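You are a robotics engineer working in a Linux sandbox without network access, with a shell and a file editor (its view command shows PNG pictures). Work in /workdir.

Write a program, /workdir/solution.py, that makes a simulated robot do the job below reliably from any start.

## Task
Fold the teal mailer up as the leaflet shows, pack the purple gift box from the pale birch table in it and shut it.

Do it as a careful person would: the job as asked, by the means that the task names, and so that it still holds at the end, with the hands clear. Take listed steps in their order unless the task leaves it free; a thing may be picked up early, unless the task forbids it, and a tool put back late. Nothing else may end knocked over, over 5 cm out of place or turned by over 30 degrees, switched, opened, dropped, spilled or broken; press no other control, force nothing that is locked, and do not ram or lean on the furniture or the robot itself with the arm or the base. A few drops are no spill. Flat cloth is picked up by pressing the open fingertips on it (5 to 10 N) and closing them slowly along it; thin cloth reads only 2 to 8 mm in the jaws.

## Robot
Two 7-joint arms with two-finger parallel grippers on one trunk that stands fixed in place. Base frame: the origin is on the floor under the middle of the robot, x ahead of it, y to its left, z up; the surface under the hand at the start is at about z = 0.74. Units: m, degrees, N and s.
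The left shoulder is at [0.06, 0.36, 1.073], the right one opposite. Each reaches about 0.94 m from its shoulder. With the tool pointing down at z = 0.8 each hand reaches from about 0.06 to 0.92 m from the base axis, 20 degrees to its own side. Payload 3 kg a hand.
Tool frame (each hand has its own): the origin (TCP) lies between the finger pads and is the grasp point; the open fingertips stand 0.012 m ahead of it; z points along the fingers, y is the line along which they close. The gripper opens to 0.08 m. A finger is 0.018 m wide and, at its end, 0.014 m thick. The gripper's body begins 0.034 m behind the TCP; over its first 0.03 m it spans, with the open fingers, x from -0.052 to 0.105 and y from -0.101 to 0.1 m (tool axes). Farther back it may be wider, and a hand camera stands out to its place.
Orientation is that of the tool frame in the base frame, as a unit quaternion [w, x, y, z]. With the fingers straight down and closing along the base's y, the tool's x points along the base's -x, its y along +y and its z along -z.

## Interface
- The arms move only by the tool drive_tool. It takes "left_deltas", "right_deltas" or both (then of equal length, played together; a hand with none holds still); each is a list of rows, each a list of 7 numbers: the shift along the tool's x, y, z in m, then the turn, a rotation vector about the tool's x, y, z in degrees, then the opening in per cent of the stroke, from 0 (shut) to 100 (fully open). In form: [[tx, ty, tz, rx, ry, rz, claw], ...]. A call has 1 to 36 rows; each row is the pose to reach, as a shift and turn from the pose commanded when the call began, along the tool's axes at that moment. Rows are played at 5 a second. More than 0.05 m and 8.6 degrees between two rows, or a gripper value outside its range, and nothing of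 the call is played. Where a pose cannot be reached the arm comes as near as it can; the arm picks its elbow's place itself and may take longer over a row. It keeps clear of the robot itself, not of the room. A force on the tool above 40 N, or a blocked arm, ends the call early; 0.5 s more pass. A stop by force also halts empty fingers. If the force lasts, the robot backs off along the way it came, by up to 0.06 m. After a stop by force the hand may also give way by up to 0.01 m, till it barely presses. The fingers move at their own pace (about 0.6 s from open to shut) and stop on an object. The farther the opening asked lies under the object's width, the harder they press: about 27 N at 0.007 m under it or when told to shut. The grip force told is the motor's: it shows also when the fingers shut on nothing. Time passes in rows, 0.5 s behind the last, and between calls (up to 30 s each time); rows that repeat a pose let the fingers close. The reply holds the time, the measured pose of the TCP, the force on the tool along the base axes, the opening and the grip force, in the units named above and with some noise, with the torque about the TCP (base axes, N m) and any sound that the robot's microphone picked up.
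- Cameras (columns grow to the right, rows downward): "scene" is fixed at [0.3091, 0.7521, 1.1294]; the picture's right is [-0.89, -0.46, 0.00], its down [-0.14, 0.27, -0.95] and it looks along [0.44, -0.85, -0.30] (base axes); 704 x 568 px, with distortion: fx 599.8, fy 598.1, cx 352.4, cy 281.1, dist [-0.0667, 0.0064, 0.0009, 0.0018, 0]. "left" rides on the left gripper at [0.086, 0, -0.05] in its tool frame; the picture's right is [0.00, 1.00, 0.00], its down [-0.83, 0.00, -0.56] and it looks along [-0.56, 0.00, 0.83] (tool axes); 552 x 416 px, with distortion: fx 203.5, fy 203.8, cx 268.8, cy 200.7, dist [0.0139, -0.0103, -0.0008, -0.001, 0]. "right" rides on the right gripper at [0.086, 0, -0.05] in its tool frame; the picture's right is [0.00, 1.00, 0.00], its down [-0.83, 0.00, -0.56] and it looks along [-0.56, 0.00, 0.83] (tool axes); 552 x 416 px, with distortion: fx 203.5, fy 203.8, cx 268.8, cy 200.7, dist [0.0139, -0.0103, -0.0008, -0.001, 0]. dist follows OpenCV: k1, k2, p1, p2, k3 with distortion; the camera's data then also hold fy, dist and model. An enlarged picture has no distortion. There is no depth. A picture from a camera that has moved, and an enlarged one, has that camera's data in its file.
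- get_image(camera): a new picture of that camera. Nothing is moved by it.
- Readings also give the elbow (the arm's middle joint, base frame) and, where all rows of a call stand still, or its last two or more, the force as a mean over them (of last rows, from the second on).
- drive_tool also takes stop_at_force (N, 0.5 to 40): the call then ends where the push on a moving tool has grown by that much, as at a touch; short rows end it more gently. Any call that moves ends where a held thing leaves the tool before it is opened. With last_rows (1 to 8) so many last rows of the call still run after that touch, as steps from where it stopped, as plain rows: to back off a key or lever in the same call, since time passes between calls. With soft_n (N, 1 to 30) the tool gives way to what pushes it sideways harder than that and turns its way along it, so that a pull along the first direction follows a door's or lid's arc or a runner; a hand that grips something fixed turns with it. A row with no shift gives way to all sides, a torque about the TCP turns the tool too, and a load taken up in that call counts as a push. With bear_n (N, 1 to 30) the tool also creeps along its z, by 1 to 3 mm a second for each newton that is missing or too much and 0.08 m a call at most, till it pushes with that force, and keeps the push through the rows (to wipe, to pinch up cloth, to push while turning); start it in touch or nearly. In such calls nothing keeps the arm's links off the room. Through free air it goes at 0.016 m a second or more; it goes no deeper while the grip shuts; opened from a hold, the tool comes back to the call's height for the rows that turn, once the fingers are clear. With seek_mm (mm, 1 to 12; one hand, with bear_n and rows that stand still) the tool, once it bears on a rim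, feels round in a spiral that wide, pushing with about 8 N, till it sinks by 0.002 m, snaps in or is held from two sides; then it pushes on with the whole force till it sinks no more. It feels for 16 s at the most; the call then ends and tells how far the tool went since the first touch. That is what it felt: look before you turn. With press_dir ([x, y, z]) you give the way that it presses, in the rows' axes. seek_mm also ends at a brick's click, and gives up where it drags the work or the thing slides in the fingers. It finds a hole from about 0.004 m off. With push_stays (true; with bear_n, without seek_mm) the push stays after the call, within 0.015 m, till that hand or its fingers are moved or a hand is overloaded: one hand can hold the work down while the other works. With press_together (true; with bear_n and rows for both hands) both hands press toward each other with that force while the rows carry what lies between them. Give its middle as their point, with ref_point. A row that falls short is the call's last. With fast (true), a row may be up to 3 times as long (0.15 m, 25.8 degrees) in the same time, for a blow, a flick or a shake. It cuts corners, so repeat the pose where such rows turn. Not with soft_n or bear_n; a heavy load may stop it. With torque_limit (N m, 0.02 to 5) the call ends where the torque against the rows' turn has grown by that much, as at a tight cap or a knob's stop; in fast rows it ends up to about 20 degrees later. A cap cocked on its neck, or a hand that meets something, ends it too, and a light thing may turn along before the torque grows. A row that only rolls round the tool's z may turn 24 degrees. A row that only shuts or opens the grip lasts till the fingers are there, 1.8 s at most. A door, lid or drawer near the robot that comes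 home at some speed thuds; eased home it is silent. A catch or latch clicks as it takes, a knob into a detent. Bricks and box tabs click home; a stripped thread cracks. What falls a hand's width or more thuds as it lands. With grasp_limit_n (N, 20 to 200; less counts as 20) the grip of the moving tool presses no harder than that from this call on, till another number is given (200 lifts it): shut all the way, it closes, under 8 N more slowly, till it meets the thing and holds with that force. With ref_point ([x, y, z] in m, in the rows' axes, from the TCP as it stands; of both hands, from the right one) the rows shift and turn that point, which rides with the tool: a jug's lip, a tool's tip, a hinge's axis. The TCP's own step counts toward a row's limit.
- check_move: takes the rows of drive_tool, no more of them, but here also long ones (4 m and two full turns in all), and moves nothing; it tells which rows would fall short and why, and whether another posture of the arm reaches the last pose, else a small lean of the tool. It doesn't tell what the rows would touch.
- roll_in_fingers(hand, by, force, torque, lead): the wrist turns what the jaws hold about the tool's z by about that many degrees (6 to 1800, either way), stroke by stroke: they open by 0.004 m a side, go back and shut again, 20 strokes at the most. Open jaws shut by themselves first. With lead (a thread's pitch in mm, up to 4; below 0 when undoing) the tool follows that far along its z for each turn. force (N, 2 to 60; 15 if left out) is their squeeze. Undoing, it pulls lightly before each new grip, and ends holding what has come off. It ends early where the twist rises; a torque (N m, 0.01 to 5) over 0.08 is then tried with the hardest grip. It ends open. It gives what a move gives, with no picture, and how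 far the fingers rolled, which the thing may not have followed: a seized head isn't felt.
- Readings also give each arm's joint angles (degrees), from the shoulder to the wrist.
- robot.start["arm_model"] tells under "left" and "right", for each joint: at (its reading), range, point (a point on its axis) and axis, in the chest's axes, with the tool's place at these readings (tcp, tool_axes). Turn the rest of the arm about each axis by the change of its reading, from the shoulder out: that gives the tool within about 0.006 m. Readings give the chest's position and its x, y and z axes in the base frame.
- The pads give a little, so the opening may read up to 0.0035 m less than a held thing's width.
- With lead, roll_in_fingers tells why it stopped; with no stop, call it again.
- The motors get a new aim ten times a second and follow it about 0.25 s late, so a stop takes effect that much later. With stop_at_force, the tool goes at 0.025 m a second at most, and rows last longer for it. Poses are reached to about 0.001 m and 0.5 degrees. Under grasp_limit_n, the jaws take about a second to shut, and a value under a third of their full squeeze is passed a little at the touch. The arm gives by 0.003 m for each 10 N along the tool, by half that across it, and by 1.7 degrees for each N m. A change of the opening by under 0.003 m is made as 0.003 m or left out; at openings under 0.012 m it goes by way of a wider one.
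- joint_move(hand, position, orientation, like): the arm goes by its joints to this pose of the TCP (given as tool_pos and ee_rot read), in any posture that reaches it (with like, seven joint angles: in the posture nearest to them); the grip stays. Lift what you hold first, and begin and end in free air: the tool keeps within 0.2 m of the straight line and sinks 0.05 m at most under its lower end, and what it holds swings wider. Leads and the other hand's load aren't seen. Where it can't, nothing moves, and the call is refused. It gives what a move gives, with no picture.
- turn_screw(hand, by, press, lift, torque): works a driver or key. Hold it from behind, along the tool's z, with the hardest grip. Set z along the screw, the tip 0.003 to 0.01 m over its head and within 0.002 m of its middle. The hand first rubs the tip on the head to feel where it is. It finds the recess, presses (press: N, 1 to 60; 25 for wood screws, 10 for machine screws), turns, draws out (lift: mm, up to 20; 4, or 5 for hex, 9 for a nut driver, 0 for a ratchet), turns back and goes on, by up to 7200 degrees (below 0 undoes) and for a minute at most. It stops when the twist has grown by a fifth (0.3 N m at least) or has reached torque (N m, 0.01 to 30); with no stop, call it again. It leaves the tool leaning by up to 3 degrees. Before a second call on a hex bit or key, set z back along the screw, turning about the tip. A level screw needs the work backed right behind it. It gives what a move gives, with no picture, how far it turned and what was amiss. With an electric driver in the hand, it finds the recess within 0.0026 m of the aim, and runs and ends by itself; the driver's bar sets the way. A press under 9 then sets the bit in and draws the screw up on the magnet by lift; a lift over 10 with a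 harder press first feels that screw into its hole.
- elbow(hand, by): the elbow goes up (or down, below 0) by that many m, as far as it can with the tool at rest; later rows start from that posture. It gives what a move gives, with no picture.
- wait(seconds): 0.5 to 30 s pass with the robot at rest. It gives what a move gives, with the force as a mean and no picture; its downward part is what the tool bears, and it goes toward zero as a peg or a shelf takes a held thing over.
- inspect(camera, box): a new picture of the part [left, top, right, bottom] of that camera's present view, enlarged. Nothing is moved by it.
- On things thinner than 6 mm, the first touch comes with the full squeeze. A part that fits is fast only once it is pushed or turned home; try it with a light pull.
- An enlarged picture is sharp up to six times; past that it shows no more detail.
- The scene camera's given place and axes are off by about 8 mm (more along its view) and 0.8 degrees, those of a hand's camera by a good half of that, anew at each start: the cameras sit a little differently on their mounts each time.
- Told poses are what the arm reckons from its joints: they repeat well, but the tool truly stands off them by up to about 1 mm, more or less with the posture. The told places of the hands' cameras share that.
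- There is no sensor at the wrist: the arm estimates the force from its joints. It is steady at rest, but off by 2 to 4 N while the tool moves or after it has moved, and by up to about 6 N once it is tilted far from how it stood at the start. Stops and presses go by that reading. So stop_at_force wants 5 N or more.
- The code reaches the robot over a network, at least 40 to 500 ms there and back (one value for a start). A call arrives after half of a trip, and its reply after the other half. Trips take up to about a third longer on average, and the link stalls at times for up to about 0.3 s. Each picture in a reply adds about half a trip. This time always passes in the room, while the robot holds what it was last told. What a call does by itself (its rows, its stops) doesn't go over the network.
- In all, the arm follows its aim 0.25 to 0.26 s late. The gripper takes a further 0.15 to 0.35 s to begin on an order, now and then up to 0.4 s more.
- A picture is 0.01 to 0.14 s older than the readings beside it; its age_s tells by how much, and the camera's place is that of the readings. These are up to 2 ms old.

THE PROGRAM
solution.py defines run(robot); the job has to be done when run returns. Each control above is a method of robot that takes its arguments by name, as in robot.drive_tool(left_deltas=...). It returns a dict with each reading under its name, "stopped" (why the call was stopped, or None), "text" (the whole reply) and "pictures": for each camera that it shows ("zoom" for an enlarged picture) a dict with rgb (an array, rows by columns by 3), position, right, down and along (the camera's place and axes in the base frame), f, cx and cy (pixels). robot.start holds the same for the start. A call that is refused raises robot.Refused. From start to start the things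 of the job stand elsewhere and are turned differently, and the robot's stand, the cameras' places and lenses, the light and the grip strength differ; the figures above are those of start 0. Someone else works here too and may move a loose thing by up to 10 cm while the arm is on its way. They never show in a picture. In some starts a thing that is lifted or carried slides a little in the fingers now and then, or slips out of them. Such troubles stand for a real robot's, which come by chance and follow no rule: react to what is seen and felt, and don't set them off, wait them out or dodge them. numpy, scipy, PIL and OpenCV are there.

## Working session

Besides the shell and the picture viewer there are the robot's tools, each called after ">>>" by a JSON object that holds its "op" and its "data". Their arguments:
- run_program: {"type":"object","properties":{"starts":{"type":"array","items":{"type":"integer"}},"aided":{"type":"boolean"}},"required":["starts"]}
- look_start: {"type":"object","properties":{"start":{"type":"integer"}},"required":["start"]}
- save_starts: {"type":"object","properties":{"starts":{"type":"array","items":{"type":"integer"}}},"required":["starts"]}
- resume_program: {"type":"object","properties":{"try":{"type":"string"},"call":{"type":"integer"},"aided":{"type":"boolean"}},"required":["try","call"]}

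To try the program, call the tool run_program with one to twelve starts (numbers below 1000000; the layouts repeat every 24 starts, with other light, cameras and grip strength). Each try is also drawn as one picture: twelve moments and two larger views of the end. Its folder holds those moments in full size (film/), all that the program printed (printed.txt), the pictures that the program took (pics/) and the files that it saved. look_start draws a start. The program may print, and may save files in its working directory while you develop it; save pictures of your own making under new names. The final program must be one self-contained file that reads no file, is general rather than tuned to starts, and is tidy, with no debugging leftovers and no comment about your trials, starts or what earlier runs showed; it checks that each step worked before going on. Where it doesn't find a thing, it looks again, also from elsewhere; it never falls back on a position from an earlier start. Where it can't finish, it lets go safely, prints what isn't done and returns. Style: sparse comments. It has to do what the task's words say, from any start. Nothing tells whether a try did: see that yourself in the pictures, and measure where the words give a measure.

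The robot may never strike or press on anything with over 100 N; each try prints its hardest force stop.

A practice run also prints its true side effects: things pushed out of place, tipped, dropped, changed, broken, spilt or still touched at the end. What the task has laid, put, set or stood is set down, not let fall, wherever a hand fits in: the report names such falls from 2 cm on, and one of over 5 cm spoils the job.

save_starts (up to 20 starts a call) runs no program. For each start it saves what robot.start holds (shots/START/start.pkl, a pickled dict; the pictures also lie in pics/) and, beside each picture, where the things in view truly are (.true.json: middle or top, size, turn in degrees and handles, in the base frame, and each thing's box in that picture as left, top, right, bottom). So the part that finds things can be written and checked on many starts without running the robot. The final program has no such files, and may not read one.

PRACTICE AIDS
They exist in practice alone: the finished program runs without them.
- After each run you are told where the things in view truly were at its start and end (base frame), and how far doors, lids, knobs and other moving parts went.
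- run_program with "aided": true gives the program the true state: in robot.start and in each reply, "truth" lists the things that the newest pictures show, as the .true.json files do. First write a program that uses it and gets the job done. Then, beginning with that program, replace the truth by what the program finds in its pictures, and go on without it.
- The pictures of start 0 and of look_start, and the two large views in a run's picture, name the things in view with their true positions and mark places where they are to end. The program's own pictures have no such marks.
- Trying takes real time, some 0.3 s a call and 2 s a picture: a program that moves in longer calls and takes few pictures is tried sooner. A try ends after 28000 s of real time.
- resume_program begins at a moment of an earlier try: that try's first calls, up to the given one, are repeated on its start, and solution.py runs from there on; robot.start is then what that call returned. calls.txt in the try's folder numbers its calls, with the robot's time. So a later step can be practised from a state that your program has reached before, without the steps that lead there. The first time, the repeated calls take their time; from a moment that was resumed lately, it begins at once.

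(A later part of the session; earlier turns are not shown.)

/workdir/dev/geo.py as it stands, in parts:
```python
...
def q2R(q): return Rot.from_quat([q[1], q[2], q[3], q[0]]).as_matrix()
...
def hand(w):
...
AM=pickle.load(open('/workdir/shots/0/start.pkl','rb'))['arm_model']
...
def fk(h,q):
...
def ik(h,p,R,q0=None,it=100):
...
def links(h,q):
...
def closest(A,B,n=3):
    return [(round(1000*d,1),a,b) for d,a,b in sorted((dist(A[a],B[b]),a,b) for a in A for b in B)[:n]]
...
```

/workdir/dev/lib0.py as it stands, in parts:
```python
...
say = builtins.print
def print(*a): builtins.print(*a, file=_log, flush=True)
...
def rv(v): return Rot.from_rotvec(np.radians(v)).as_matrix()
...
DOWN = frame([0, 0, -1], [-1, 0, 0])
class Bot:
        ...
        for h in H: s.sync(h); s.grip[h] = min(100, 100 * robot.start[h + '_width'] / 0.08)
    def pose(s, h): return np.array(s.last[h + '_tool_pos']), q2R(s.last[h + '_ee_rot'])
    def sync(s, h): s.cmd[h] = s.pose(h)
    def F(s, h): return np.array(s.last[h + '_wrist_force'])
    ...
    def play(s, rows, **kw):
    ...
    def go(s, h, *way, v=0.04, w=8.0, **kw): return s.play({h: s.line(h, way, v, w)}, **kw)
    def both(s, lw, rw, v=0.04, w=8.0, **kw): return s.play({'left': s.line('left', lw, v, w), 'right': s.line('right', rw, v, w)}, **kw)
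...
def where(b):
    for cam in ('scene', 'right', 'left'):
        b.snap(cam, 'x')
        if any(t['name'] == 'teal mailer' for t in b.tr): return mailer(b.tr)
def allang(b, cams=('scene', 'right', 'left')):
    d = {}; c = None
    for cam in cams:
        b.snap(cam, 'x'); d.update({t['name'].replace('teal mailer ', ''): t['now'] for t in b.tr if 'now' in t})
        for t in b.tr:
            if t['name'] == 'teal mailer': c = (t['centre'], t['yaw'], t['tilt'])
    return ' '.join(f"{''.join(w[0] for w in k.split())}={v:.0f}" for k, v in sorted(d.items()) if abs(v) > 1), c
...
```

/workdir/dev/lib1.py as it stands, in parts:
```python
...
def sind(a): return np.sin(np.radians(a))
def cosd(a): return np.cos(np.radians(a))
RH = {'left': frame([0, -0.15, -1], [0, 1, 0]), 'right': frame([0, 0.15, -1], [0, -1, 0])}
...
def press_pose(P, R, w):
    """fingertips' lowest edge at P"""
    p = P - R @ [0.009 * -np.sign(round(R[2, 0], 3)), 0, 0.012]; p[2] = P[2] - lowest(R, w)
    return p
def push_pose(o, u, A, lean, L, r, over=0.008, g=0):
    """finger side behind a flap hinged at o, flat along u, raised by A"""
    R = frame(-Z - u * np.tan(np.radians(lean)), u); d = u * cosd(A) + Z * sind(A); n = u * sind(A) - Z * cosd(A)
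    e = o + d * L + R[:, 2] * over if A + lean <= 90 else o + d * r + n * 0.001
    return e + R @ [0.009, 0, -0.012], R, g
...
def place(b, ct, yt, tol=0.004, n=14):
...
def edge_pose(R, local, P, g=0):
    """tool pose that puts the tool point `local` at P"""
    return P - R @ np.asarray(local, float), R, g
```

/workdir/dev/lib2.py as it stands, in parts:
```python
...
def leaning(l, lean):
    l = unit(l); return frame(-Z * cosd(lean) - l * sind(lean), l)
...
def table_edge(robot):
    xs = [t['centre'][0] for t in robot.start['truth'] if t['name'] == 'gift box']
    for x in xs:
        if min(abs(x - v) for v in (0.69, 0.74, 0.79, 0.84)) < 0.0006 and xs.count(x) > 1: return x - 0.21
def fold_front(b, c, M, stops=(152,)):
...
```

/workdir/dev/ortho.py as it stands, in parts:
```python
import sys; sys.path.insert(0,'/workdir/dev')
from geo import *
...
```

>>> {"op": "run_program", "data": {"starts": [6,20,23], "aided": true}}

```text
start 6: the program ran to its end; ended at 38 s after 22 calls; force stops 0; side effects: po box is still touched; po box front is still touched; picture: runs/030_start6/film.png
truly, at the start (base frame, m): teal mailer middle [0.649, 0.255, 0.741], turned 0.0 degrees; gift box middle [0.568, -0.061, 0.75], turned -17.0 degrees; teal mailer inside top [0.649, 0.259, 0.742], turned 0.0 degrees; gift box middle [0.69, -0.13, 0.75], turned 3.0 degrees; teal mailer left lid wing middle [0.557, 0.403, 0.741], turned to 0.0 degrees (shut 90.0, open 0.0); teal mailer left back ear middle [0.545, 0.327, 0.741], turned to 0.0 degrees (shut 90.0, open 0.0); teal mailer left inner wall middle [0.493, 0.256, 0.741], turned to -0.0 degrees (shut 90.0, open 0.0); teal mailer left wall top middle [0.517, 0.255, 0.741], turned to -0.0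 degrees (shut 90.0, open 0.0); teal mailer left outer wall middle [0.541, 0.255, 0.741], turned to -0.0 degrees (shut 90.0, open 0.0); teal mailer front wall middle [0.649, 0.182, 0.741], turned to 0.0 degrees (shut 90.0, open 0.0); teal mailer lid middle [0.65, 0.4, 0.741], turned to -0.0 degrees (shut 90.0, open 0.0); teal mailer tuck flap middle [0.65, 0.469, 0.741], turned to -0.0 degrees (shut 90.0, open 0.0); teal mailer left front ear middle [0.544, 0.184, 0.741], turned to -0.0 degrees (shut 90.0, open 0.0); teal mailer back wall middle [0.65, 0.328, 0.741], turned to -0.0 degrees (shut 90.0, open 0.0); teal mailer right front ear middle [0.754, 0.183, 0.741], turned to -0.0 degrees (shut 90.0, open 0.0); gift box middle [0.69, 0.55, 0.75], turned 5.0 degrees
truly, at the end (base frame, m): teal mailer middle [0.504, 0.079, 0.741], turned -1.0 degrees; gift box middle [0.568, -0.061, 0.75], turned -17.0 degrees; teal mailer inside top [0.504, 0.083, 0.742], turned -1.0 degrees; teal mailer back wall middle [0.505, 0.152, 0.741], turned to 0.2 degrees (shut 90.0, open 0.0); teal mailer left front ear middle [0.398, 0.033, 0.761], turned to 0.0 degrees (shut 90.0, open 0.0); teal mailer front wall middle [0.504, 0.032, 0.762], turned to 102.0 degrees (shut 90.0, open 0.0); teal mailer right outer wall middle [0.612, 0.077, 0.741], turned to 0.0 degrees (shut 90.0, open 0.0); teal mailer right back ear middle [0.61, 0.149, 0.741], turned to 0.0 degrees (shut 90.0, open 0.0); teal mailer left outer wall middle [0.396, 0.08, 0.741], turned to -0.1 degrees (shut 90.0, open 0.0); teal mailer left wall top middle [0.372, 0.08, 0.741], turned to -0.0 degrees (shut 90.0, open 0.0); teal mailer right wall top middle [0.636, 0.077, 0.741], turned to -0.0 degrees (shut 90.0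, open 0.0); teal mailer right front ear middle [0.609, 0.031, 0.761], turned to 0.0 degrees (shut 90.0, open 0.0); teal mailer lid middle [0.506, 0.224, 0.741], turned to 0.0 degrees (shut 90.0, open 0.0); teal mailer left inner wall middle [0.348, 0.081, 0.741], turned to -0.0 degrees (shut 90.0, open 0.0); teal mailer right inner wall middle [0.66, 0.077, 0.741], turned to -0.0 degrees (shut 90.0, open 0.0); teal mailer right lid wing middle [0.599, 0.225, 0.741], turned to 0.0 degrees (shut 90.0, open 0.0)
truly, parts that move: teal mailer left lid wing turns from 90 (shut) to 0 (open) degrees: 0 at the start, 0 to 0 on the way, 0 at the end; teal mailer left back ear turns from 90 (shut) to 0 (open) degrees: 0 at the start, 0 to 0 on the way, 0 at the end; teal mailer left inner wall turns from 90 (shut) to 0 (open) degrees: -0 at the start, -0 to -0 on the way, -0 at the end; teal mailer left wall top turns from 90 (shut) to 0 (open) degrees: -0 at the start, -0 to -0 on the way, -0 at the end; teal mailer left outer wall turns from 90 (shut) to 0 (open) degrees: -0 at the start, -0.1 to -0 on the way, -0.1 at the end; teal mailer front wall turns from 90 (shut) to 0 (open) degrees: 0 at the start, 0 to 102 on the way, 102 at the end; teal mailer lid turns from 90 (shut) to 0 (open) degrees: -0 at the start, -0 to -0 on the way, 0 at the end; teal mailer tuck flap turns from 90 (shut) to 0 (open) degrees: -0 at the start, -0 to -0 on the way, 0 at the end
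0.48
  place [0.649 0.255] 0.0
  place [0.589 0.182] 0.0
  place [0.529 0.108] 0.0
  place [0.504 0.078] 0.0
ABORT right hand out of reach, approached as far as the arm can: row 20 (row 20: the arm would meet the other arm; short by 0.004 m and 0.0 degrees)

start 20: the program ran to its end; ended at 31 s after 25 calls; force stops 0; side effects: none; picture: runs/030_start20/film.png
truly, at the start (base frame, m): teal mailer middle [0.676, 0.162, 0.741], turned -62.0 degrees; gift box middle [0.573, -0.083, 0.75], turned -140.0 degrees; teal mailer inside top [0.679, 0.164, 0.742], turned -62.0 degrees; teal mailer left inner wall middle [0.602, 0.299, 0.741], turned to 0.0 degrees (shut 90.0, open 0.0); teal mailer left wall top middle [0.613, 0.278, 0.741], turned to 0.0 degrees (shut 90.0, open 0.0); teal mailer left outer wall middle [0.625, 0.257, 0.741], turned to -0.0 degrees (shut 90.0, open 0.0); teal mailer left back ear middle [0.689, 0.288, 0.741], turned to 0.0 degrees (shut 90.0, open 0.0); teal mailer left front ear middle [0.563, 0.221, 0.741], turned to -0.0 degrees (shut 90.0, open 0.0); gift box middle [0.69, 0.45, 0.75], turned 5.0 degrees; gift box middle [0.69, -0.23, 0.75], turned 3.0 degrees; teal mailer left lid wing middle [0.762, 0.313, 0.741], turned to 0.0 degrees (shut 90.0, open 0.0); teal mailer back wall middle [0.74, 0.196, 0.741], turned to -0.0 degrees (shut 90.0, open 0.0); teal mailer front wall middle [0.612, 0.127, 0.741], turned to 0.0 degrees (shut 90.0, open 0.0); teal mailer right front ear middle [0.662, 0.035, 0.741], turned to -0.0 degrees (shut 90.0, open 0.0); teal mailer lid middle [0.803, 0.23, 0.741], turned to -0.0 degrees (shut 90.0, open 0.0); teal mailer right inner wall middle [0.749, 0.024, 0.741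], turned to 0.0 degrees (shut 90.0, open 0.0)
truly, at the end (base frame, m): teal mailer middle [0.676, 0.162, 0.741], turned -62.0 degrees; gift box middle [0.573, -0.083, 0.75], turned -140.0 degrees; teal mailer inside top [0.679, 0.164, 0.742], turned -62.0 degrees; teal mailer front wall middle [0.612, 0.127, 0.741], turned to 0.0 degrees (shut 90.0, open 0.0); teal mailer left front ear middle [0.563, 0.221, 0.741], turned to -0.0 degrees (shut 90.0, open 0.0); teal mailer right front ear middle [0.662, 0.035, 0.741], turned to -0.0 degrees (shut 90.0, open 0.0); teal mailer left outer wall middle [0.625, 0.257, 0.741], turned to -0.0 degrees (shut 90.0, open 0.0); teal mailer right outer wall middle [0.727, 0.067, 0.741], turned to -0.0 degrees (shut 90.0, open 0.0); teal mailer left wall top middle [0.613, 0.278, 0.741], turned to 0.0 degrees (shut 90.0, open 0.0); teal mailer back wall middle [0.74, 0.196, 0.741], turned to -0.0 degrees (shut 90.0, open 0.0); teal mailer right wall top middle [0.738, 0.045, 0.741], turned to 0.0 degrees (shut 90.0, open 0.0); teal mailer left inner wall middle [0.602, 0.299, 0.741], turned to 0.0 degrees (shut 90.0, open 0.0); teal mailer left back ear middle [0.689, 0.288, 0.741], turned to 0.0 degrees (shut 90.0, open 0.0); teal mailer right inner wall middle [0.749, 0.024, 0.741], turned to 0.0 degrees (shut 90.0, open 0.0); teal mailer right back ear middle [0.788, 0.103, 0.741], turned to 0.0 degrees (shut 90.0, open 0.0); teal mailer tuck flap middle [0.864, 0.262, 0.741], turned to -0.0 degrees (shut 90.0, open 0.0)
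truly, parts that move: teal mailer left inner wall turns from 90 (shut) to 0 (open) degrees: 0 at the start, 0 to 0 on the way, 0 at the end; teal mailer left wall top turns from 90 (shut) to 0 (open) degrees: 0 at the start, 0 to 0 on the way, 0 at the end; teal mailer left outer wall turns from 90 (shut) to 0 (open) degrees: -0 at the start, -0 to -0 on the way, -0 at the end; teal mailer left back ear turns from 90 (shut) to 0 (open) degrees: 0 at the start, 0 to 0 on the way, 0 at the end; teal mailer left front ear turns from 90 (shut) to 0 (open) degrees: -0 at the start, -0 to -0 on the way, -0 at the end; teal mailer left lid wing turns from 90 (shut) to 0 (open) degrees: 0 at the start, 0 to 0 on the way, 0 at the end; teal mailer back wall turns from 90 (shut) to 0 (open) degrees: -0 at the start, -0 to -0 on the way, -0 at the end; teal mailer front wall turns from 90 (shut) to 0 (open) degrees: 0 at the start, 0 to 0 on the way, 0 at the end
0.48
  place [0.676 0.162] -62.0
stop left hand out of reach, approached as far as the arm can: row 8 (row 8: the arm is stretched; short by 0.014 m and 0.0 degrees)
  place [0.676 0.162] -62.0
stop left hand out of reach, approached as far as the arm can: row 1 (row 1: the arm is stretched; short by 0.012 m and 0.0 degrees)
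  place [0.676 0.162] -62.0
stop left hand out of reach, approached as far as the arm can: row 1 (row 1: the arm is stretched; short by 0.022 m and 0.0 degrees)
  place [0.676 0.162] -62.0
stop left hand out of reach, approached as far as the arm can: row 1 (row 1: the arm is stretched; short by 0.011 m and 0.0 degrees)
  place [0.676 0.162] -62.0
stop left hand out of reach, approached as far as the arm can: row 1 (row 1: the arm is stretched; short by 0.01 m and 0.0 degrees)
  place [0.676 0.162] -62.0
stop left hand out of reach, approached as far as the arm can: row 1 (row 1: the arm is stretched; short by 0.011 m and 0.0 degrees)
  place [0.676 0.162] -62.0
stop left hand out of reach, approached as far as the arm can: row 1 (row 1: the arm is stretched; short by 0.012 m and 0.0 degrees)
  place [0.676 0.162] -62.0
stop left hand out of reach, approached as far as the arm can: row 1 (row 1: the arm is stretched; short by 0.032 m and 0.0 degrees)
ABORT left hand out of reach, approached as far as the arm can: row 1 (row 1: the arm is stretched; short by 0.021 m and 0.0 degrees)

start 23: the program ran to its end; ended at 31 s after 17 calls; force stops 0; side effects: po box is still touched; po box front is still touched; picture: runs/030_start23/film.png
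truly, at the start (base frame, m): teal mailer middle [0.681, 0.177, 0.741], turned 11.0 degrees; gift box middle [0.609, -0.098, 0.75], turned 49.0 degrees; teal mailer inside top [0.68, 0.181, 0.742], turned 11.0 degrees; gift box middle [0.69, -0.23, 0.75], turned 3.0 degrees; teal mailer left lid wing middle [0.56, 0.303, 0.741], turned to 0.0 degrees (shut 90.0, open 0.0); teal mailer left back ear middle [0.564, 0.226, 0.741], turned to 0.0 degrees (shut 90.0, open 0.0); teal mailer left front ear middle [0.592, 0.086, 0.741], turned to -0.0 degrees (shut 90.0, open 0.0); teal mailer left inner wall middle [0.528, 0.146, 0.741], turned to 0.0 degrees (shut 90.0, open 0.0); teal mailer tuck flap middle [0.639, 0.386, 0.741], turned to -0.0 degrees (shut 90.0, open 0.0); teal mailer left wall top middle [0.551, 0.151, 0.741], turned to 0.0 degrees (shut 90.0, open 0.0); teal mailer lid middle [0.652, 0.319, 0.741], turned to -0.0 degrees (shut 90.0, open 0.0); teal mailer left outer wall middle [0.575, 0.155, 0.741], turned to -0.0 degrees (shut 90.0, open 0.0); teal mailer back wall middle [0.666, 0.248, 0.741], turned to -0.0 degrees (shut 90.0, open 0.0); teal mailer front wall middle [0.695, 0.105, 0.741], turned to 0.0 degrees (shut 90.0, open 0.0); gift box middle [0.69, 0.45, 0.75], turned 5.0 degrees; teal mailer right lid wing middle [0.743, 0.34, 0.741], turned to 0.0 degrees (shut 90.0, open 0.0)
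truly, at the end (base frame, m): teal mailer middle [0.505, 0.08, 0.741], turned -1.0 degrees; gift box middle [0.609, -0.098, 0.75], turned 49.0 degrees; teal mailer inside top [0.505, 0.084, 0.742], turned -1.0 degrees; teal mailer back wall middle [0.505, 0.153, 0.741], turned to 0.2 degrees (shut 90.0, open 0.0); teal mailer left front ear middle [0.399, 0.033, 0.761], turned to 0.0 degrees (shut 90.0, open 0.0); teal mailer front wall middle [0.504, 0.032, 0.762], turned to 97.5 degrees (shut 90.0, open 0.0); teal mailer right outer wall middle [0.613, 0.079, 0.741], turned to 0.1 degrees (shut 90.0, open 0.0); teal mailer right back ear middle [0.61, 0.151, 0.741], turned to 0.0 degrees (shut 90.0, open 0.0); teal mailer left outer wall middle [0.397, 0.081, 0.741], turned to -0.0 degrees (shut 90.0, open 0.0); teal mailer right wall top middle [0.637, 0.079, 0.741], turned to -0.0 degrees (shut 90.0, open 0.0); teal mailer left wall top middle [0.372, 0.081, 0.741], turned to -0.0 degrees (shut 90.0, open 0.0); teal mailer right front ear middle [0.609, 0.031, 0.761], turned to 0.0 degrees (shut 90.0, open 0.0); teal mailer lid middle [0.506, 0.225, 0.741], turned to 0.0 degrees (shut 90.0, open 0.0); teal mailer left inner wall middle [0.349, 0.082, 0.741], turned to -0.0 degrees (shut 90.0, open 0.0); teal mailer right inner wall middle [0.661, 0.079, 0.741], turned to -0.0 degrees (shut 90.0, open 0.0); teal mailer right lid wing middle [0.599, 0.227, 0.741], turned to 0.0 degrees (shut 90.0, open 0.0)
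truly, parts that move: teal mailer left lid wing turns from 90 (shut) to 0 (open) degrees: 0 at the start, 0 to 0 on the way, 0 at the end; teal mailer left back ear turns from 90 (shut) to 0 (open) degrees: 0 at the start, 0 to 0 on the way, 0 at the end; teal mailer left front ear turns from 90 (shut) to 0 (open) degrees: -0 at the start, -0 to -0 on the way, 0 at the end; teal mailer left inner wall turns from 90 (shut) to 0 (open) degrees: 0 at the start, 0 to 0 on the way, -0 at the end; teal mailer tuck flap turns from 90 (shut) to 0 (open) degrees: -0 at the start, -0 to -0 on the way, 0 at the end; teal mailer left wall top turns from 90 (shut) to 0 (open) degrees: 0 at the start, 0 to 0 on the way, -0 at the end; teal mailer lid turns from 90 (shut) to 0 (open) degrees: -0 at the start, -0 to -0 on the way, 0 at the end; teal mailer left outer wall turns from 90 (shut) to 0 (open) degrees: -0 at the start, -0 to -0 on the way, -0 at the end
0.48
  place [0.681 0.177] 11.0
  place [0.588 0.126] 0.0
  place [0.504 0.08 ] 0.0
ABORT right hand out of reach, approached as far as the arm can: row 19 (row 19: the arm would meet the other arm; short by 0.004 m and 0.0 degrees)
```

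```bash
cd /workdir; cat > dev/e21.py <<'EOF'
import pickle
def main(robot):
    b = Bot(robot); rng = np.random.default_rng(1); data = []
    def ori(s):
        yaw = rng.choice([0, 0, 90, 90, rng.uniform(-20, 120)]) * -s
        l = rv([0, 0, rng.uniform(0, 90) * -s]) @ [-1, 0, 0] if rng.random() < 0.4 else np.array([0, s, 0])
        return rv(np.cross(Z, l) * rng.choice([0, 10, 20, 30, 40])) @ rv([0, 0, yaw]) @ DOWN
    def rec(kind): data.append((kind, {k: v for k, v in b.last.items() if k != 'pictures'}))
    for i in range(170):
        x = rng.uniform(0.5, 0.72); y = rng.uniform(-0.08, 0.1); z = 0.88
        dz = rng.choice([0, 0, 0.03, -0.03, 0.1, -0.1]); dx = rng.uniform(-0.1, 0.1)
        pl = np.array([x + dx / 2, y, z + max(dz, 0)]); pr = np.array([x - dx / 2, y, z + max(-dz, 0)]); Y = np.array([0, 1., 0])
        try:
            b.both([(b.cmd['left'][0] * [1, 0, 1] + Y * 0.27,), (pl + Y * 0.22, ori(1), 0)], [(b.cmd['right'][0] * [1, 0, 1] - Y * 0.27,), (pr - Y * 0.22, ori(-1), 0)], v=0.049, w=8.5); rec('free')
            b.both([(pl + Y * 0.13,)], [(pr - Y * 0.13,)]); rec('free')
            for k in range(12, -8, -2):
                b.both([(pl + Y * 0.01 * k,)], [(pr - Y * 0.01 * k,)], v=0.01); rec('free')
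        except SystemError as e: rec(str(e))
        pickle.dump(data, open('d.pkl', 'wb'))
EOF
cat dev/lib0.py dev/lib1.py dev/lib2.py dev/e21.py > solution.py
```

```text
(no output)
```

>>> {"op": "run_program", "data": {"starts": [8], "aided": true}}

```text
start 8: the program ran to its end; ended at 2156 s after 1372 calls; force stops 86, the hardest at 60 N; side effects: none; picture: runs/031_start8/film.png
truly, at the start (base frame, m): teal mailer middle [0.774, 0.164, 0.741], turned 63.0 degrees; gift box middle [0.809, -0.132, 0.75], turned -174.0 degrees; teal mailer inside top [0.77, 0.166, 0.742], turned 63.0 degrees; teal mailer tuck flap middle [0.583, 0.261, 0.741], turned to -0.0 degrees (shut 90.0, open 0.0); teal mailer lid middle [0.645, 0.229, 0.741], turned to -0.0 degrees (shut 90.0, open 0.0); teal mailer right lid wing middle [0.685, 0.314, 0.741], turned to 0.0 degrees (shut 90.0, open 0.0); gift box middle [0.84, -0.23, 0.75], turned 3.0 degrees; teal mailer left lid wing middle [0.6, 0.147, 0.741], turned to 0.0 degrees (shut 90.0, open 0.0); teal mailer back wall middle [0.709, 0.197, 0.741], turned to -0.0 degrees (shut 90.0, open 0.0); teal mailer right back ear middle [0.758, 0.29, 0.741], turned to 0.0 degrees (shut 90.0, open 0.0); teal mailer left back ear middle [0.662, 0.102, 0.741], turned to 0.0 degrees (shut 90.0, open 0.0); teal mailer left inner wall middle [0.703, 0.025, 0.741], turned to 0.0 degrees (shut 90.0, open 0.0); teal mailer left wall top middle [0.714, 0.046, 0.741], turned to 0.0 degrees (shut 90.0, open 0.0)
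truly, at the end (base frame, m): teal mailer middle [0.774, 0.164, 0.741], turned 63.0 degrees; gift box middle [0.809, -0.132, 0.75], turned -174.0 degrees; teal mailer inside top [0.77, 0.166, 0.742], turned 63.0 degrees; teal mailer left lid wing middle [0.6, 0.147, 0.741], turned to 0.0 degrees (shut 90.0, open 0.0); teal mailer left back ear middle [0.662, 0.102, 0.741], turned to 0.0 degrees (shut 90.0, open 0.0); teal mailer left inner wall middle [0.703, 0.025, 0.741], turned to 0.0 degrees (shut 90.0, open 0.0); teal mailer left wall top middle [0.714, 0.046, 0.741], turned to 0.0 degrees (shut 90.0, open 0.0); teal mailer left outer wall middle [0.725, 0.068, 0.741], turned to -0.0 degrees (shut 90.0, open 0.0); teal mailer lid middle [0.645, 0.229, 0.741], turned to -0.0 degrees (shut 90.0, open 0.0); teal mailer back wall middle [0.709, 0.197, 0.741], turned to -0.0 degrees (shut 90.0, open 0.0); teal mailer tuck flap middle [0.583, 0.261, 0.741], turned to -0.0 degrees (shut 90.0, open 0.0); teal mailer left front ear middle [0.79, 0.038, 0.741], turned to -0.0 degrees (shut 90.0, open 0.0); teal mailer front wall middle [0.839, 0.131, 0.741], turned to 0.0 degrees (shut 90.0, open 0.0); teal mailer right lid wing middle [0.685, 0.314, 0.741], turned to 0.0 degrees (shut 90.0, open 0.0); teal mailer right back ear middle [0.758, 0.29, 0.741], turned to 0.0 degrees (shut 90.0, open 0.0); gift box middle [0.84, -0.23, 0.75], turned 3.0 degrees
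truly, parts that move: teal mailer tuck flap turns from 90 (shut) to 0 (open) degrees: -0 at the start, -0 to -0 on the way, -0 at the end; teal mailer lid turns from 90 (shut) to 0 (open) degrees: -0 at the start, -0 to -0 on the way, -0 at the end; teal mailer right lid wing turns from 90 (shut) to 0 (open) degrees: 0 at the start, 0 to 0 on the way, 0 at the end; teal mailer left lid wing turns from 90 (shut) to 0 (open) degrees: 0 at the start, 0 to 0 on the way, 0 at the end; teal mailer back wall turns from 90 (shut) to 0 (open) degrees: -0 at the start, -0 to -0 on the way, -0 at the end; teal mailer right back ear turns from 90 (shut) to 0 (open) degrees: 0 at the start, 0 to 0 on the way, 0 at the end; teal mailer left back ear turns from 90 (shut) to 0 (open) degrees: 0 at the start, 0 to 0 on the way, 0 at the end; teal mailer left inner wall turns from 90 (shut) to 0 (open) degrees: 0 at the start, 0 to 0 on the way, 0 at the end
```

```bash
cd /workdir; cat > dev/selfc.py <<'EOF'
import sys; sys.path.insert(0,'/workdir/dev')
from geo import *
import re, collections
D=pickle.load(open('/workdir/runs/031_start8/d.pkl','rb'))
print(collections.Counter(re.sub(r'[-\d.]+','#',k)[:120] for k,_ in D).most_common(12))
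def parts(d,h):
    q=np.array(d[h+'_joint angles']); p=np.array(d[h+'_tool_pos']); R=q2R(d[h+'_ee_rot'])
    P={k:v@R.T+p for k,v in hand(d[h+'_width']).items()}; P.update(links(h,q)); return P
out=collections.defaultdict(list)
for i,(k,d) in enumerate(D):
    if k=='free': continue
    kind='force' if 'force' in k else 'meet' if 'meet' in k else 'other'
    if kind!='other': out[kind].append(closest(parts(d,'left'),parts(d,'right'),1)[0])
for k,v in out.items():
    print(k,len(v)); g=collections.defaultdict(list)
    for d,a,b in v: g[tuple(sorted((a,b)))].append(round(d))
    for kk,vv in sorted(g.items()): print('  ',kk,sorted(vv))
e=[];e2=[]
for k,d in D[::7]:
    for h in ('left','right'):
        q=np.array(d[h+'_joint angles']); p=np.array(d[h+'_tool_pos']); R=q2R(d[h+'_ee_rot'])
        e.append(np.linalg.norm(fk(h,q)[0]-p)); qq,n,m=ik(h,p,R); e2.append(np.abs(qq-q)[4])
print(np.percentile(e,[50,90,100]),np.percentile(e2,[50,75,90,100]))
EOF
python3 dev/selfc.py
```

```text
[('free', 1203), ('stopped in row # (left hand): the force on the tool passed its limit at # N (the readings are from after the stop) (hand', 56), ('left hand out of reach, approached as far as the arm can: row # (row #: the arm would meet the other arm; short by # m a', 39), ('stopped in row # (left hand): the arm was blocked (arm near the other arm); the commanded pose is now the measured one', 25), ('stopped in row # (left hand): the arm was blocked (hand on the other arm); the commanded pose is now the measured one', 22), ('stopped in row # (right hand): the force on the tool passed its limit at # N (the readings are from after the stop) (han', 19), ('right hand out of reach, approached as far as the arm can: row # (row #: the arm would meet the other arm; short by # m ', 6), ('stopped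 in row # (left hand): the force on the tool passed its limit at # N (the readings are from after the stop); the ', 2)]
force 86
   ('blk', 'blk') [0, 0, 1, 2]
   ('blk', 'body') [0, 0, 0, 0, 0, 0, 0, 0, 0, 0, 0, 0, 0, 0, 0, 0, 0, 0, 0, 0, 0, 0, 0, 1, 1, 1, 1, 1, 1, 5]
   ('blk', 'cable') [5]
   ('blk', 'cam') [0]
   ('blk', 'pilot') [0]
   ('body', 'body') [0, 0, 0, 0, 0, 0, 0, 0, 0, 0, 0, 0, 0, 0, 0, 0, 0, 0, 0, 0, 0, 0, 0, 0, 0, 0, 0, 1, 1, 2, 3, 6, 8, 18]
   ('body', 'cable') [0, 0]
   ('body', 'cam') [0, 0]
   ('body', 'f+tip') [0, 0, 0]
   ('body', 'f-') [5]
   ('body', 'f-tip') [0, 2]
   ('body', 'l7') [0]
   ('body', 'pilot') [0, 0]
   ('cable', 'pilot') [0]
   ('f-tip', 'pilot') [1]
meet 36
   ('blk', 'body') [0, 0, 0, 3]
   ('blk', 'f+tip') [0]
   ('blk', 'l6') [0]
   ('blk', 'l7') [0, 0]
   ('body', 'body') [0, 0]
   ('body', 'cable') [0, 0]
   ('body', 'cam') [0]
   ('body', 'f-tip') [0, 0]
   ('body', 'l6') [0, 0, 0, 0, 0, 0]
   ('body', 'l7') [0, 0, 0, 1]
   ('body', 'pilot') [0, 0]
   ('f+tip', 'pilot') [0, 14]
   ('f-', 'pilot') [0, 0, 0, 0]
   ('l5', 'l7') [0]
   ('l5', 'pilot') [0]
   ('l6', 'pilot') [0]
[0.0006 0.0009 0.0014] [ 56.537   77.491  101.5645 250.2278]
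```

```bash
cd /workdir; cat > dev/selfc2.py <<'EOF'
import sys; sys.path.insert(0,'/workdir/dev')
from geo import *
D=pickle.load(open('/workdir/runs/031_start8/d.pkl','rb'))
print(AM['left']['range'])
n=0
for i,(k,d) in enumerate(D):
    if k=='free' and D[i-1][0]!='free':
        n+=1
        if n%8==1 or n<5:
            h='left'; q=np.array(d[h+'_joint angles']); p=np.array(d[h+'_tool_pos']); R=q2R(d[h+'_ee_rot'])
            qq,e,m=ik(h,p,R); print(n,p.round(2),R[:,2].round(1),R[:,0].round(1),q.round(0),qq.round(0),np.round(d['left_elbow'],2))
for k,d in D:
    if 'near the other' in k or 'meet' in k:
        A,B=[{kk:v@q2R(d[h+'_ee_rot']).T+np.array(d[h+'_tool_pos']) for kk,v in hand(0).items()} for h in ('left','right')]
        LA,LB=[links(h,np.array(d[h+'_joint angles'])) for h in ('left','right')]
        print('N' if 'near' in k else 'M',min(closest(A,LB,1)+closest(LA,B,1)),closest(LA,LB,1)[0][0],end='; ')
EOF
python3 dev/selfc2.py
```

```text
[[-164.0, 164.0], [-99.0, 99.0], [-164.0, 164.0], [6.0, 174.0], [-164.0, 164.0], [-33.0, 179.0], [-209.0, 119.0]]
1 [0.66 0.31 0.88] [-0.  -0.2 -1. ] [-1. -0.  0.] [ -2.  24.   6. 117.  12.  40.  -7.] [ -1.  24.   5. 117.  13.  40.  -7.] [0.26 0.36 1.33]
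2 [0.65 0.24 0.88] [ 0.  -0.2 -1. ] [-1. -0. -0.] [-56.  63.  75. 113. -62.  60.  46.] [  3.  24.   7. 118.  11.  38.   1.] [0.29 0.56 1.2 ]
3 [0.71 0.19 0.91] [ 0.  -0.1 -1. ] [-0.   1.  -0.1] [-44.  73.  80.  95. -67.  73. -44.] [ -1.  32.  16.  99.  -0.  48. -77.] [0.34 0.51 1.15]
4 [0.55 0.25 0.88] [ 0.5 -0.5 -0.8] [ 0.1  0.9 -0.5] [ -87.   81.   76.  144. -109.   36.  -24.] [ -65.   37.   74.  153.   25.  -16. -118.] [0.16 0.67 1.1 ]
9 [0.62 0.18 0.98] [ 0.1 -0.3 -0.9] [ 0.   1.  -0.3] [-63.  68.  91. 120. -64.  62. -37.] [  2.   9.  13. 125.  22.  39. -92.] [0.27 0.58 1.19]
17 [0.62 0.27 0.88] [-0.  -0.6 -0.8] [ 0.   0.8 -0.6] [-74.  82.  78. 121. -53.  51. -61.] [ -13.   23.   14.  122.   50.   48. -128.] [0.22 0.64 1.1 ]
25 [0.61 0.19 0.88] [ 0.  -0.3 -0.9] [-1. -0.  0.] [  1.  21.  14. 124.  26.  34.  -8.] [  3.  20.  12. 124.  28.  34.  -8.] [0.25 0.34 1.34]
33 [0.48 0.15 0.89] [-0.  0. -1.] [-1. -0.  0.] [-55.  43.  81. 137. -58.  55.  68.] [ 15.   6.  12. 142.  -6.  33.  32.] [0.26 0.5  1.3 ]
41 [0.54 0.2  0.88] [ 0.  -0.6 -0.8] [ 0.   0.8 -0.6] [-77.  81.  78. 136. -64.  43. -47.] [  -0.   13.   11.  136.   63.   42. -132.] [0.21 0.65 1.11]
49 [0.61 0.24 0.98] [ 0.  -0.6 -0.8] [-1.  0. -0.] [-75.  63.  86. 126. -32.  47.  26.] [ -3.  10.   6. 124.  49.  56. -29.] [0.21 0.61 1.21]
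57 [0.65 0.18 0.89] [-0.  -0.1 -1. ] [ 0.   1.  -0.1] [-49.  65.  76. 110. -64.  62. -39.] [ -0.  26.  17. 114.   2.  39. -77.] [0.32 0.53 1.19]
65 [0.66 0.3  0.88] [ 0.1 -0.1 -1. ] [-1.   0.2 -0.2] [-57.  46.  64. 118. -56.  43.  25.] [ -1.  22.   6. 123.   6.  27. -15.] [0.26 0.53 1.27]
73 [0.64 0.2  0.88] [ 0.2 -0.3 -0.9] [-1.  -0.  -0.2] [-54.  52.  67. 123. -65.  33.  53.] [  2.  21.  14. 127.  23.  17.  -7.] [0.28 0.53 1.24]
81 [0.55 0.16 0.88] [ 0.2 -0.6 -0.8] [ 0.1  0.8 -0.6] [-70.  75.  74. 137. -81.  29. -33.] [   0.   13.   19.  137.   79.   27. -144.] [0.24 0.63 1.13]
89 [0.62 0.22 0.91] [ 0.2 -0.1 -1. ] [-1.  -0.  -0.2] [-54.  41.  70. 124. -55.  43.  49.] [  7.  15.   7. 128.   2.  27.  11.] [0.26 0.5  1.29]
97 [0.65 0.26 0.88] [ 0.3 -0.  -0.9] [ 0.  1. -0.] [-60.  55.  71. 122. -86.  46. -27.] [ -2.  21.   9. 129. -24.  11. -61.] [0.27 0.56 1.23]
105 [0.54 0.28 0.98] [-0.  -0.3 -0.9] [ 0.   0.9 -0.3] [-85.  67.  96. 135. -54.  64. -46.] [   3.   -3.    1.  138.   28.   47. -104.] [0.17 0.64 1.21]
113 [0.61 0.2  0.98] [ 0.  -0.6 -0.8] [ 0.3  0.7 -0.6] [-70.  64.  85. 124. -35.  45. -76.] [  -1.   11.    9.  123.   50.   53. -132.] [0.23 0.6  1.21]
121 [0.58 0.17 0.88] [ 0.1 -0.3 -0.9] [-1.  -0.  -0.1] [-50.  38.  63. 132. -44.  24.  44.] [  5.  16.  15. 134.  30.  20.  -8.] [0.26 0.48 1.3 ]
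129 [0.63 0.23 0.89] [ 0.   0.1 -1. ] [-1.  -0.1 -0. ] [-54.  61.  78. 116. -70.  69.  58.] [  9.  20.   5. 121.  -8.  38.  23.] [0.29 0.54 1.21]
137 [0.67 0.17 0.89] [ 0.  -0.3 -1. ] [-1.  -0.1  0. ] [-47.  61.  70. 107. -52.  51.  49.] [  5.  28.  11. 110.  20.  38.   4.] [0.32 0.52 1.2 ]
145 [0.58 0.21 0.88] [ 0.  -0.2 -1. ] [ 0.   1.  -0.2] [-60.  58.  77. 125. -62.  55. -37.] [  0.  16.  15. 130.   9.  32. -83.] [0.27 0.56 1.23]
153 [0.65 0.18 0.98] [ 0.  -0.3 -0.9] [-1.  0. -0.] [-54.  48.  77. 112. -36.  53.  36.] [  4.  16.   9. 113.  22.  49.  -1.] [0.27 0.51 1.27]
161 [0.54 0.21 0.88] [ 0.  -0.5 -0.9] [-0.   0.9 -0.5] [-75.  73.  80. 136. -66.  46. -40.] [   0.   11.   13.  138.   51.   34. -120.] [0.22 0.64 1.15]
M (np.float64(43.7), 'l6', 'l7') 54.1; M (np.float64(29.1), 'l6', 'cable') 27.1; N (np.float64(5.1), 'l6', 'blk') 73.3; N (np.float64(2.6), 'pilot', 'l5') 9.0; M (np.float64(30.3), 'l6', 'body') 47.5; M (np.float64(0.0), 'pilot', 'l5') 19.2; N (np.float64(7.0), 'body', 'l6') 50.8; N (np.float64(20.5), 'l6', 'blk') 1.2; N (np.float64(0.0), 'l7', 'l5') 0.0; N (np.float64(9.0), 'body', 'l6') 48.8; N (np.float64(16.2), 'l6', 'body') 56.1; M (np.float64(11.2), 'l6', 'body') 7.1; N (np.float64(0.1), 'body', 'l6') 42.1; N (np.float64(9.9), 'l6', 'body') 50.2; N (np.float64(9.6), 'l6', 'body') 85.3; M (np.float64(20.6), 'l6', 'body') 23.1; N (np.float64(23.5), 'l6', 'body') 4.3; N (np.float64(6.6), 'l6', 'body') 46.0; M (np.float64(33.0), 'l6', 'pilot') 75.0; N (np.float64(10.1), 'l6', 'blk') 25.3; N (np.float64(5.1), 'l6', 'body') 75.8; M (np.float64(15.5), 'l6', 'body') 86.7; N (np.float64(14.5), 'body', 'l6') 33.8; M (np.float64(21.7), 'l6', 'body') 61.4; M (np.float64(0.2), 'l6', 'blk') 26.1; M (np.float64(0.8), 'blk', 'l6') 10.6; M (np.float64(20.6), 'l6',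 'body') 45.4; M (np.float64(16.1), 'l6', 'body') 65.5; N (np.float64(22.8), 'body', 'l6') 47.7; M (np.float64(0.0), 'l6', 'body') 55.2; M (np.float64(1.9), 'l6', 'body') 15.2; M (np.float64(0.0), 'body', 'l6') 68.1; M (np.float64(0.0), 'body', 'l6') 68.4; M (np.float64(0.0), 'body', 'l6') 67.6; M (np.float64(0.0), 'body', 'l6') 67.7; M (np.float64(0.0), 'body', 'l6') 68.1; M (np.float64(0.0), 'body', 'l6') 67.9; M (np.float64(0.0), 'body', 'l6') 67.1; M (np.float64(0.0), 'body', 'l6') 47.7; N (np.float64(11.6), 'l6', 'body') 79.3; M (np.float64(0.1), 'l6', 'body') 47.6; M (np.float64(30.2), 'pilot', 'l5') 49.1; M (np.float64(0.0), 'body', 'l6') 57.5; M (np.float64(8.5), 'body', 'l6') 43.8; M (np.float64(0.0), 'l6', 'body') 3.7; N (np.float64(6.7), 'pilot', 'l5') 21.3; M (np.float64(0.0), 'l7', 'l5') 21.1; M (np.float64(50.2), 'body', 'l5') 94.4; M (np.float64(0.0), 'l6', 'blk') 53.9; M (np.float64(4.1), 'l6', 'body') 39.3; M (np.float64(26.3), 'l6', 'body') 74.8; M (np.float64(0.0), 'l6', 'pilot') 14.3; M (np.float64(15.2), 'pilot', 'l6') 45.3; M (np.float64(38.9), 'l6', 'blk') 49.8; M (np.float64(18.7), 'body', 'l6') 56.7; N (np.float64(19.2), 'l6', 'cable') 47.9; M (np.float64(30.8), 'body', 'l6') 66.7; M (np.float64(63.9), 'pilot', 'l6') 79.9; N (np.float64(0.0), 'pilot', 'l5') 43.2; N (np.float64(2.8), 'l6', 'body') 45.1; M (np.float64(39.2), 'l6', 'cable') 52.6; M (np.float64(26.2), 'l6', 'cable') 84.0; N (np.float64(2.4), 'l6', 'blk') 72.5; M (np.float64(16.8), 'blk', 'l6') 54.7; M (np.float64(0.0), 'blk', 'l5') 61.8; N (np.float64(10.2), 'cam', 'l6') 54.6; N (np.float64(12.7), 'l6', 'body') 28.5; M (np.float64(3.3), 'body', 'l6') 62.6; N (np.float64(12.2), 'l6', 'blk') 69.7; M (np.float64(7.0), 'l6', 'blk') 58.7; 
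```

```bash
cd /workdir; cat >> dev/lib2.py <<'EOF'
def elbows(b, z=1.22):
    for h in H:
        d = z - b.last[h + '_elbow'][2]
        if abs(d) > 0.02: b.last = b.r.elbow(hand=h, by=float(d))
    say('elbows', b.last['left_elbow'], b.last['right_elbow'])
def fold_back(b, c, M, stops=(150, 156, 162)):
    W = lambda x, y, z: c + M @ np.array([x, y, z])
    Rr = leaning(M @ [0, -1, 0], 20); pr = press_pose(W(0.03, -0.02, 0.002), Rr, 0.05)
    o = W(-0.05, 0.051, 0.001); u = M @ [0, 1, 0]
    at = lambda A, lean, r: push_pose(o, u, A, lean, 0.181, r)
    p, R, g = at(0, 25, 0)
    b.both([(p + u * 0.02 + Z * 0.08, R, 0), (p + u * 0.02 - Z * 0.004,)], [(pr + Z * 0.09, Rr, 62), (pr + Z * 0.004,)])
    b.both([(p + u * 0.002 - Z * 0.004,)], [(pr - Z * 0.006,)], v=0.0025)
    b.play({'left': [at(a, 25, 0) for a in np.linspace(0, 15, 6)] + [at(a, 25, 0.173) for a in np.linspace(20, 95, 16)] + [at(a, 25, 0.173) for a in np.linspace(88, 30, 7)]})
    R = leaning(u, 45)
    arc = lambda A, r: o + r * (u * cosd(A) + Z * sind(A)) + 0.001 * (u * sind(A) - Z * cosd(A))
    blk = lambda A: edge_pose(R, (-0.052, 0, -0.046), arc(A, 0.108)); tip = lambda A: edge_pose(R, (-0.009, 0, 0.012), arc(A, 0.038))
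    b.go('left', (b.cmd['left'][0] + u * 0.05,), (blk(35)[0] + u * 0.09, R), (blk(35)[0] + u * 0.03, R))
    b.go('left', blk(35), v=0.008)
    b.play({'left': [blk(a) for a in np.linspace(35, 80, 12)]}); prev = 82
    for A in stops:
        b.play({'left': [tip(a) for a in np.linspace(prev, A, int((A - prev) / 4) + 2)]}); prev = A
        say(A, b.F('left'), b.F('right'), allang(b)[0])
        if np.linalg.norm(b.F('left')) > 29: break
    b.play({'left': [tip(a) for a in np.arange(prev, 65, -10)]})
    b.go('left', (b.cmd['left'][0] + u * 0.08 + Z * 0.02,), (b.cmd['left'][0] + u * 0.22 + Z * 0.12, RH['left']))
    b.go('right', (b.cmd['right'][0] + Z * 0.03,), (b.cmd['right'][0] + Z * 0.08 - u * 0.02,), (b.cmd['right'][0] + Z * 0.15 - u * 0.15,))
    say(*allang(b))
EOF
cat > dev/e20.py <<'EOF'
def main(robot):
    b = Bot(robot); xe = table_edge(robot)
    b.both([(np.array([0.6, 0.25, 0.9]), RH['left'], 0)], [(np.array([0.6, -0.15, 0.9]), RH['right'], 0)])
    elbows(b)
    place(b, (xe + 0.025, 0.08), 0)
    b.both([(np.array([0.55, 0.3, 0.9]),)], [(np.array([0.55, -0.15, 0.9]),)])
    elbows(b)
    c, M = where(b); fold_front(b, c, M, (145, 155, 162))
    c, M = where(b); fold_back(b, c, M); say(b.last['left_elbow'], b.last['right_elbow'])
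EOF
cat dev/lib0.py dev/lib1.py dev/lib2.py dev/e20.py > solution.py
```

```text
(no output)
```

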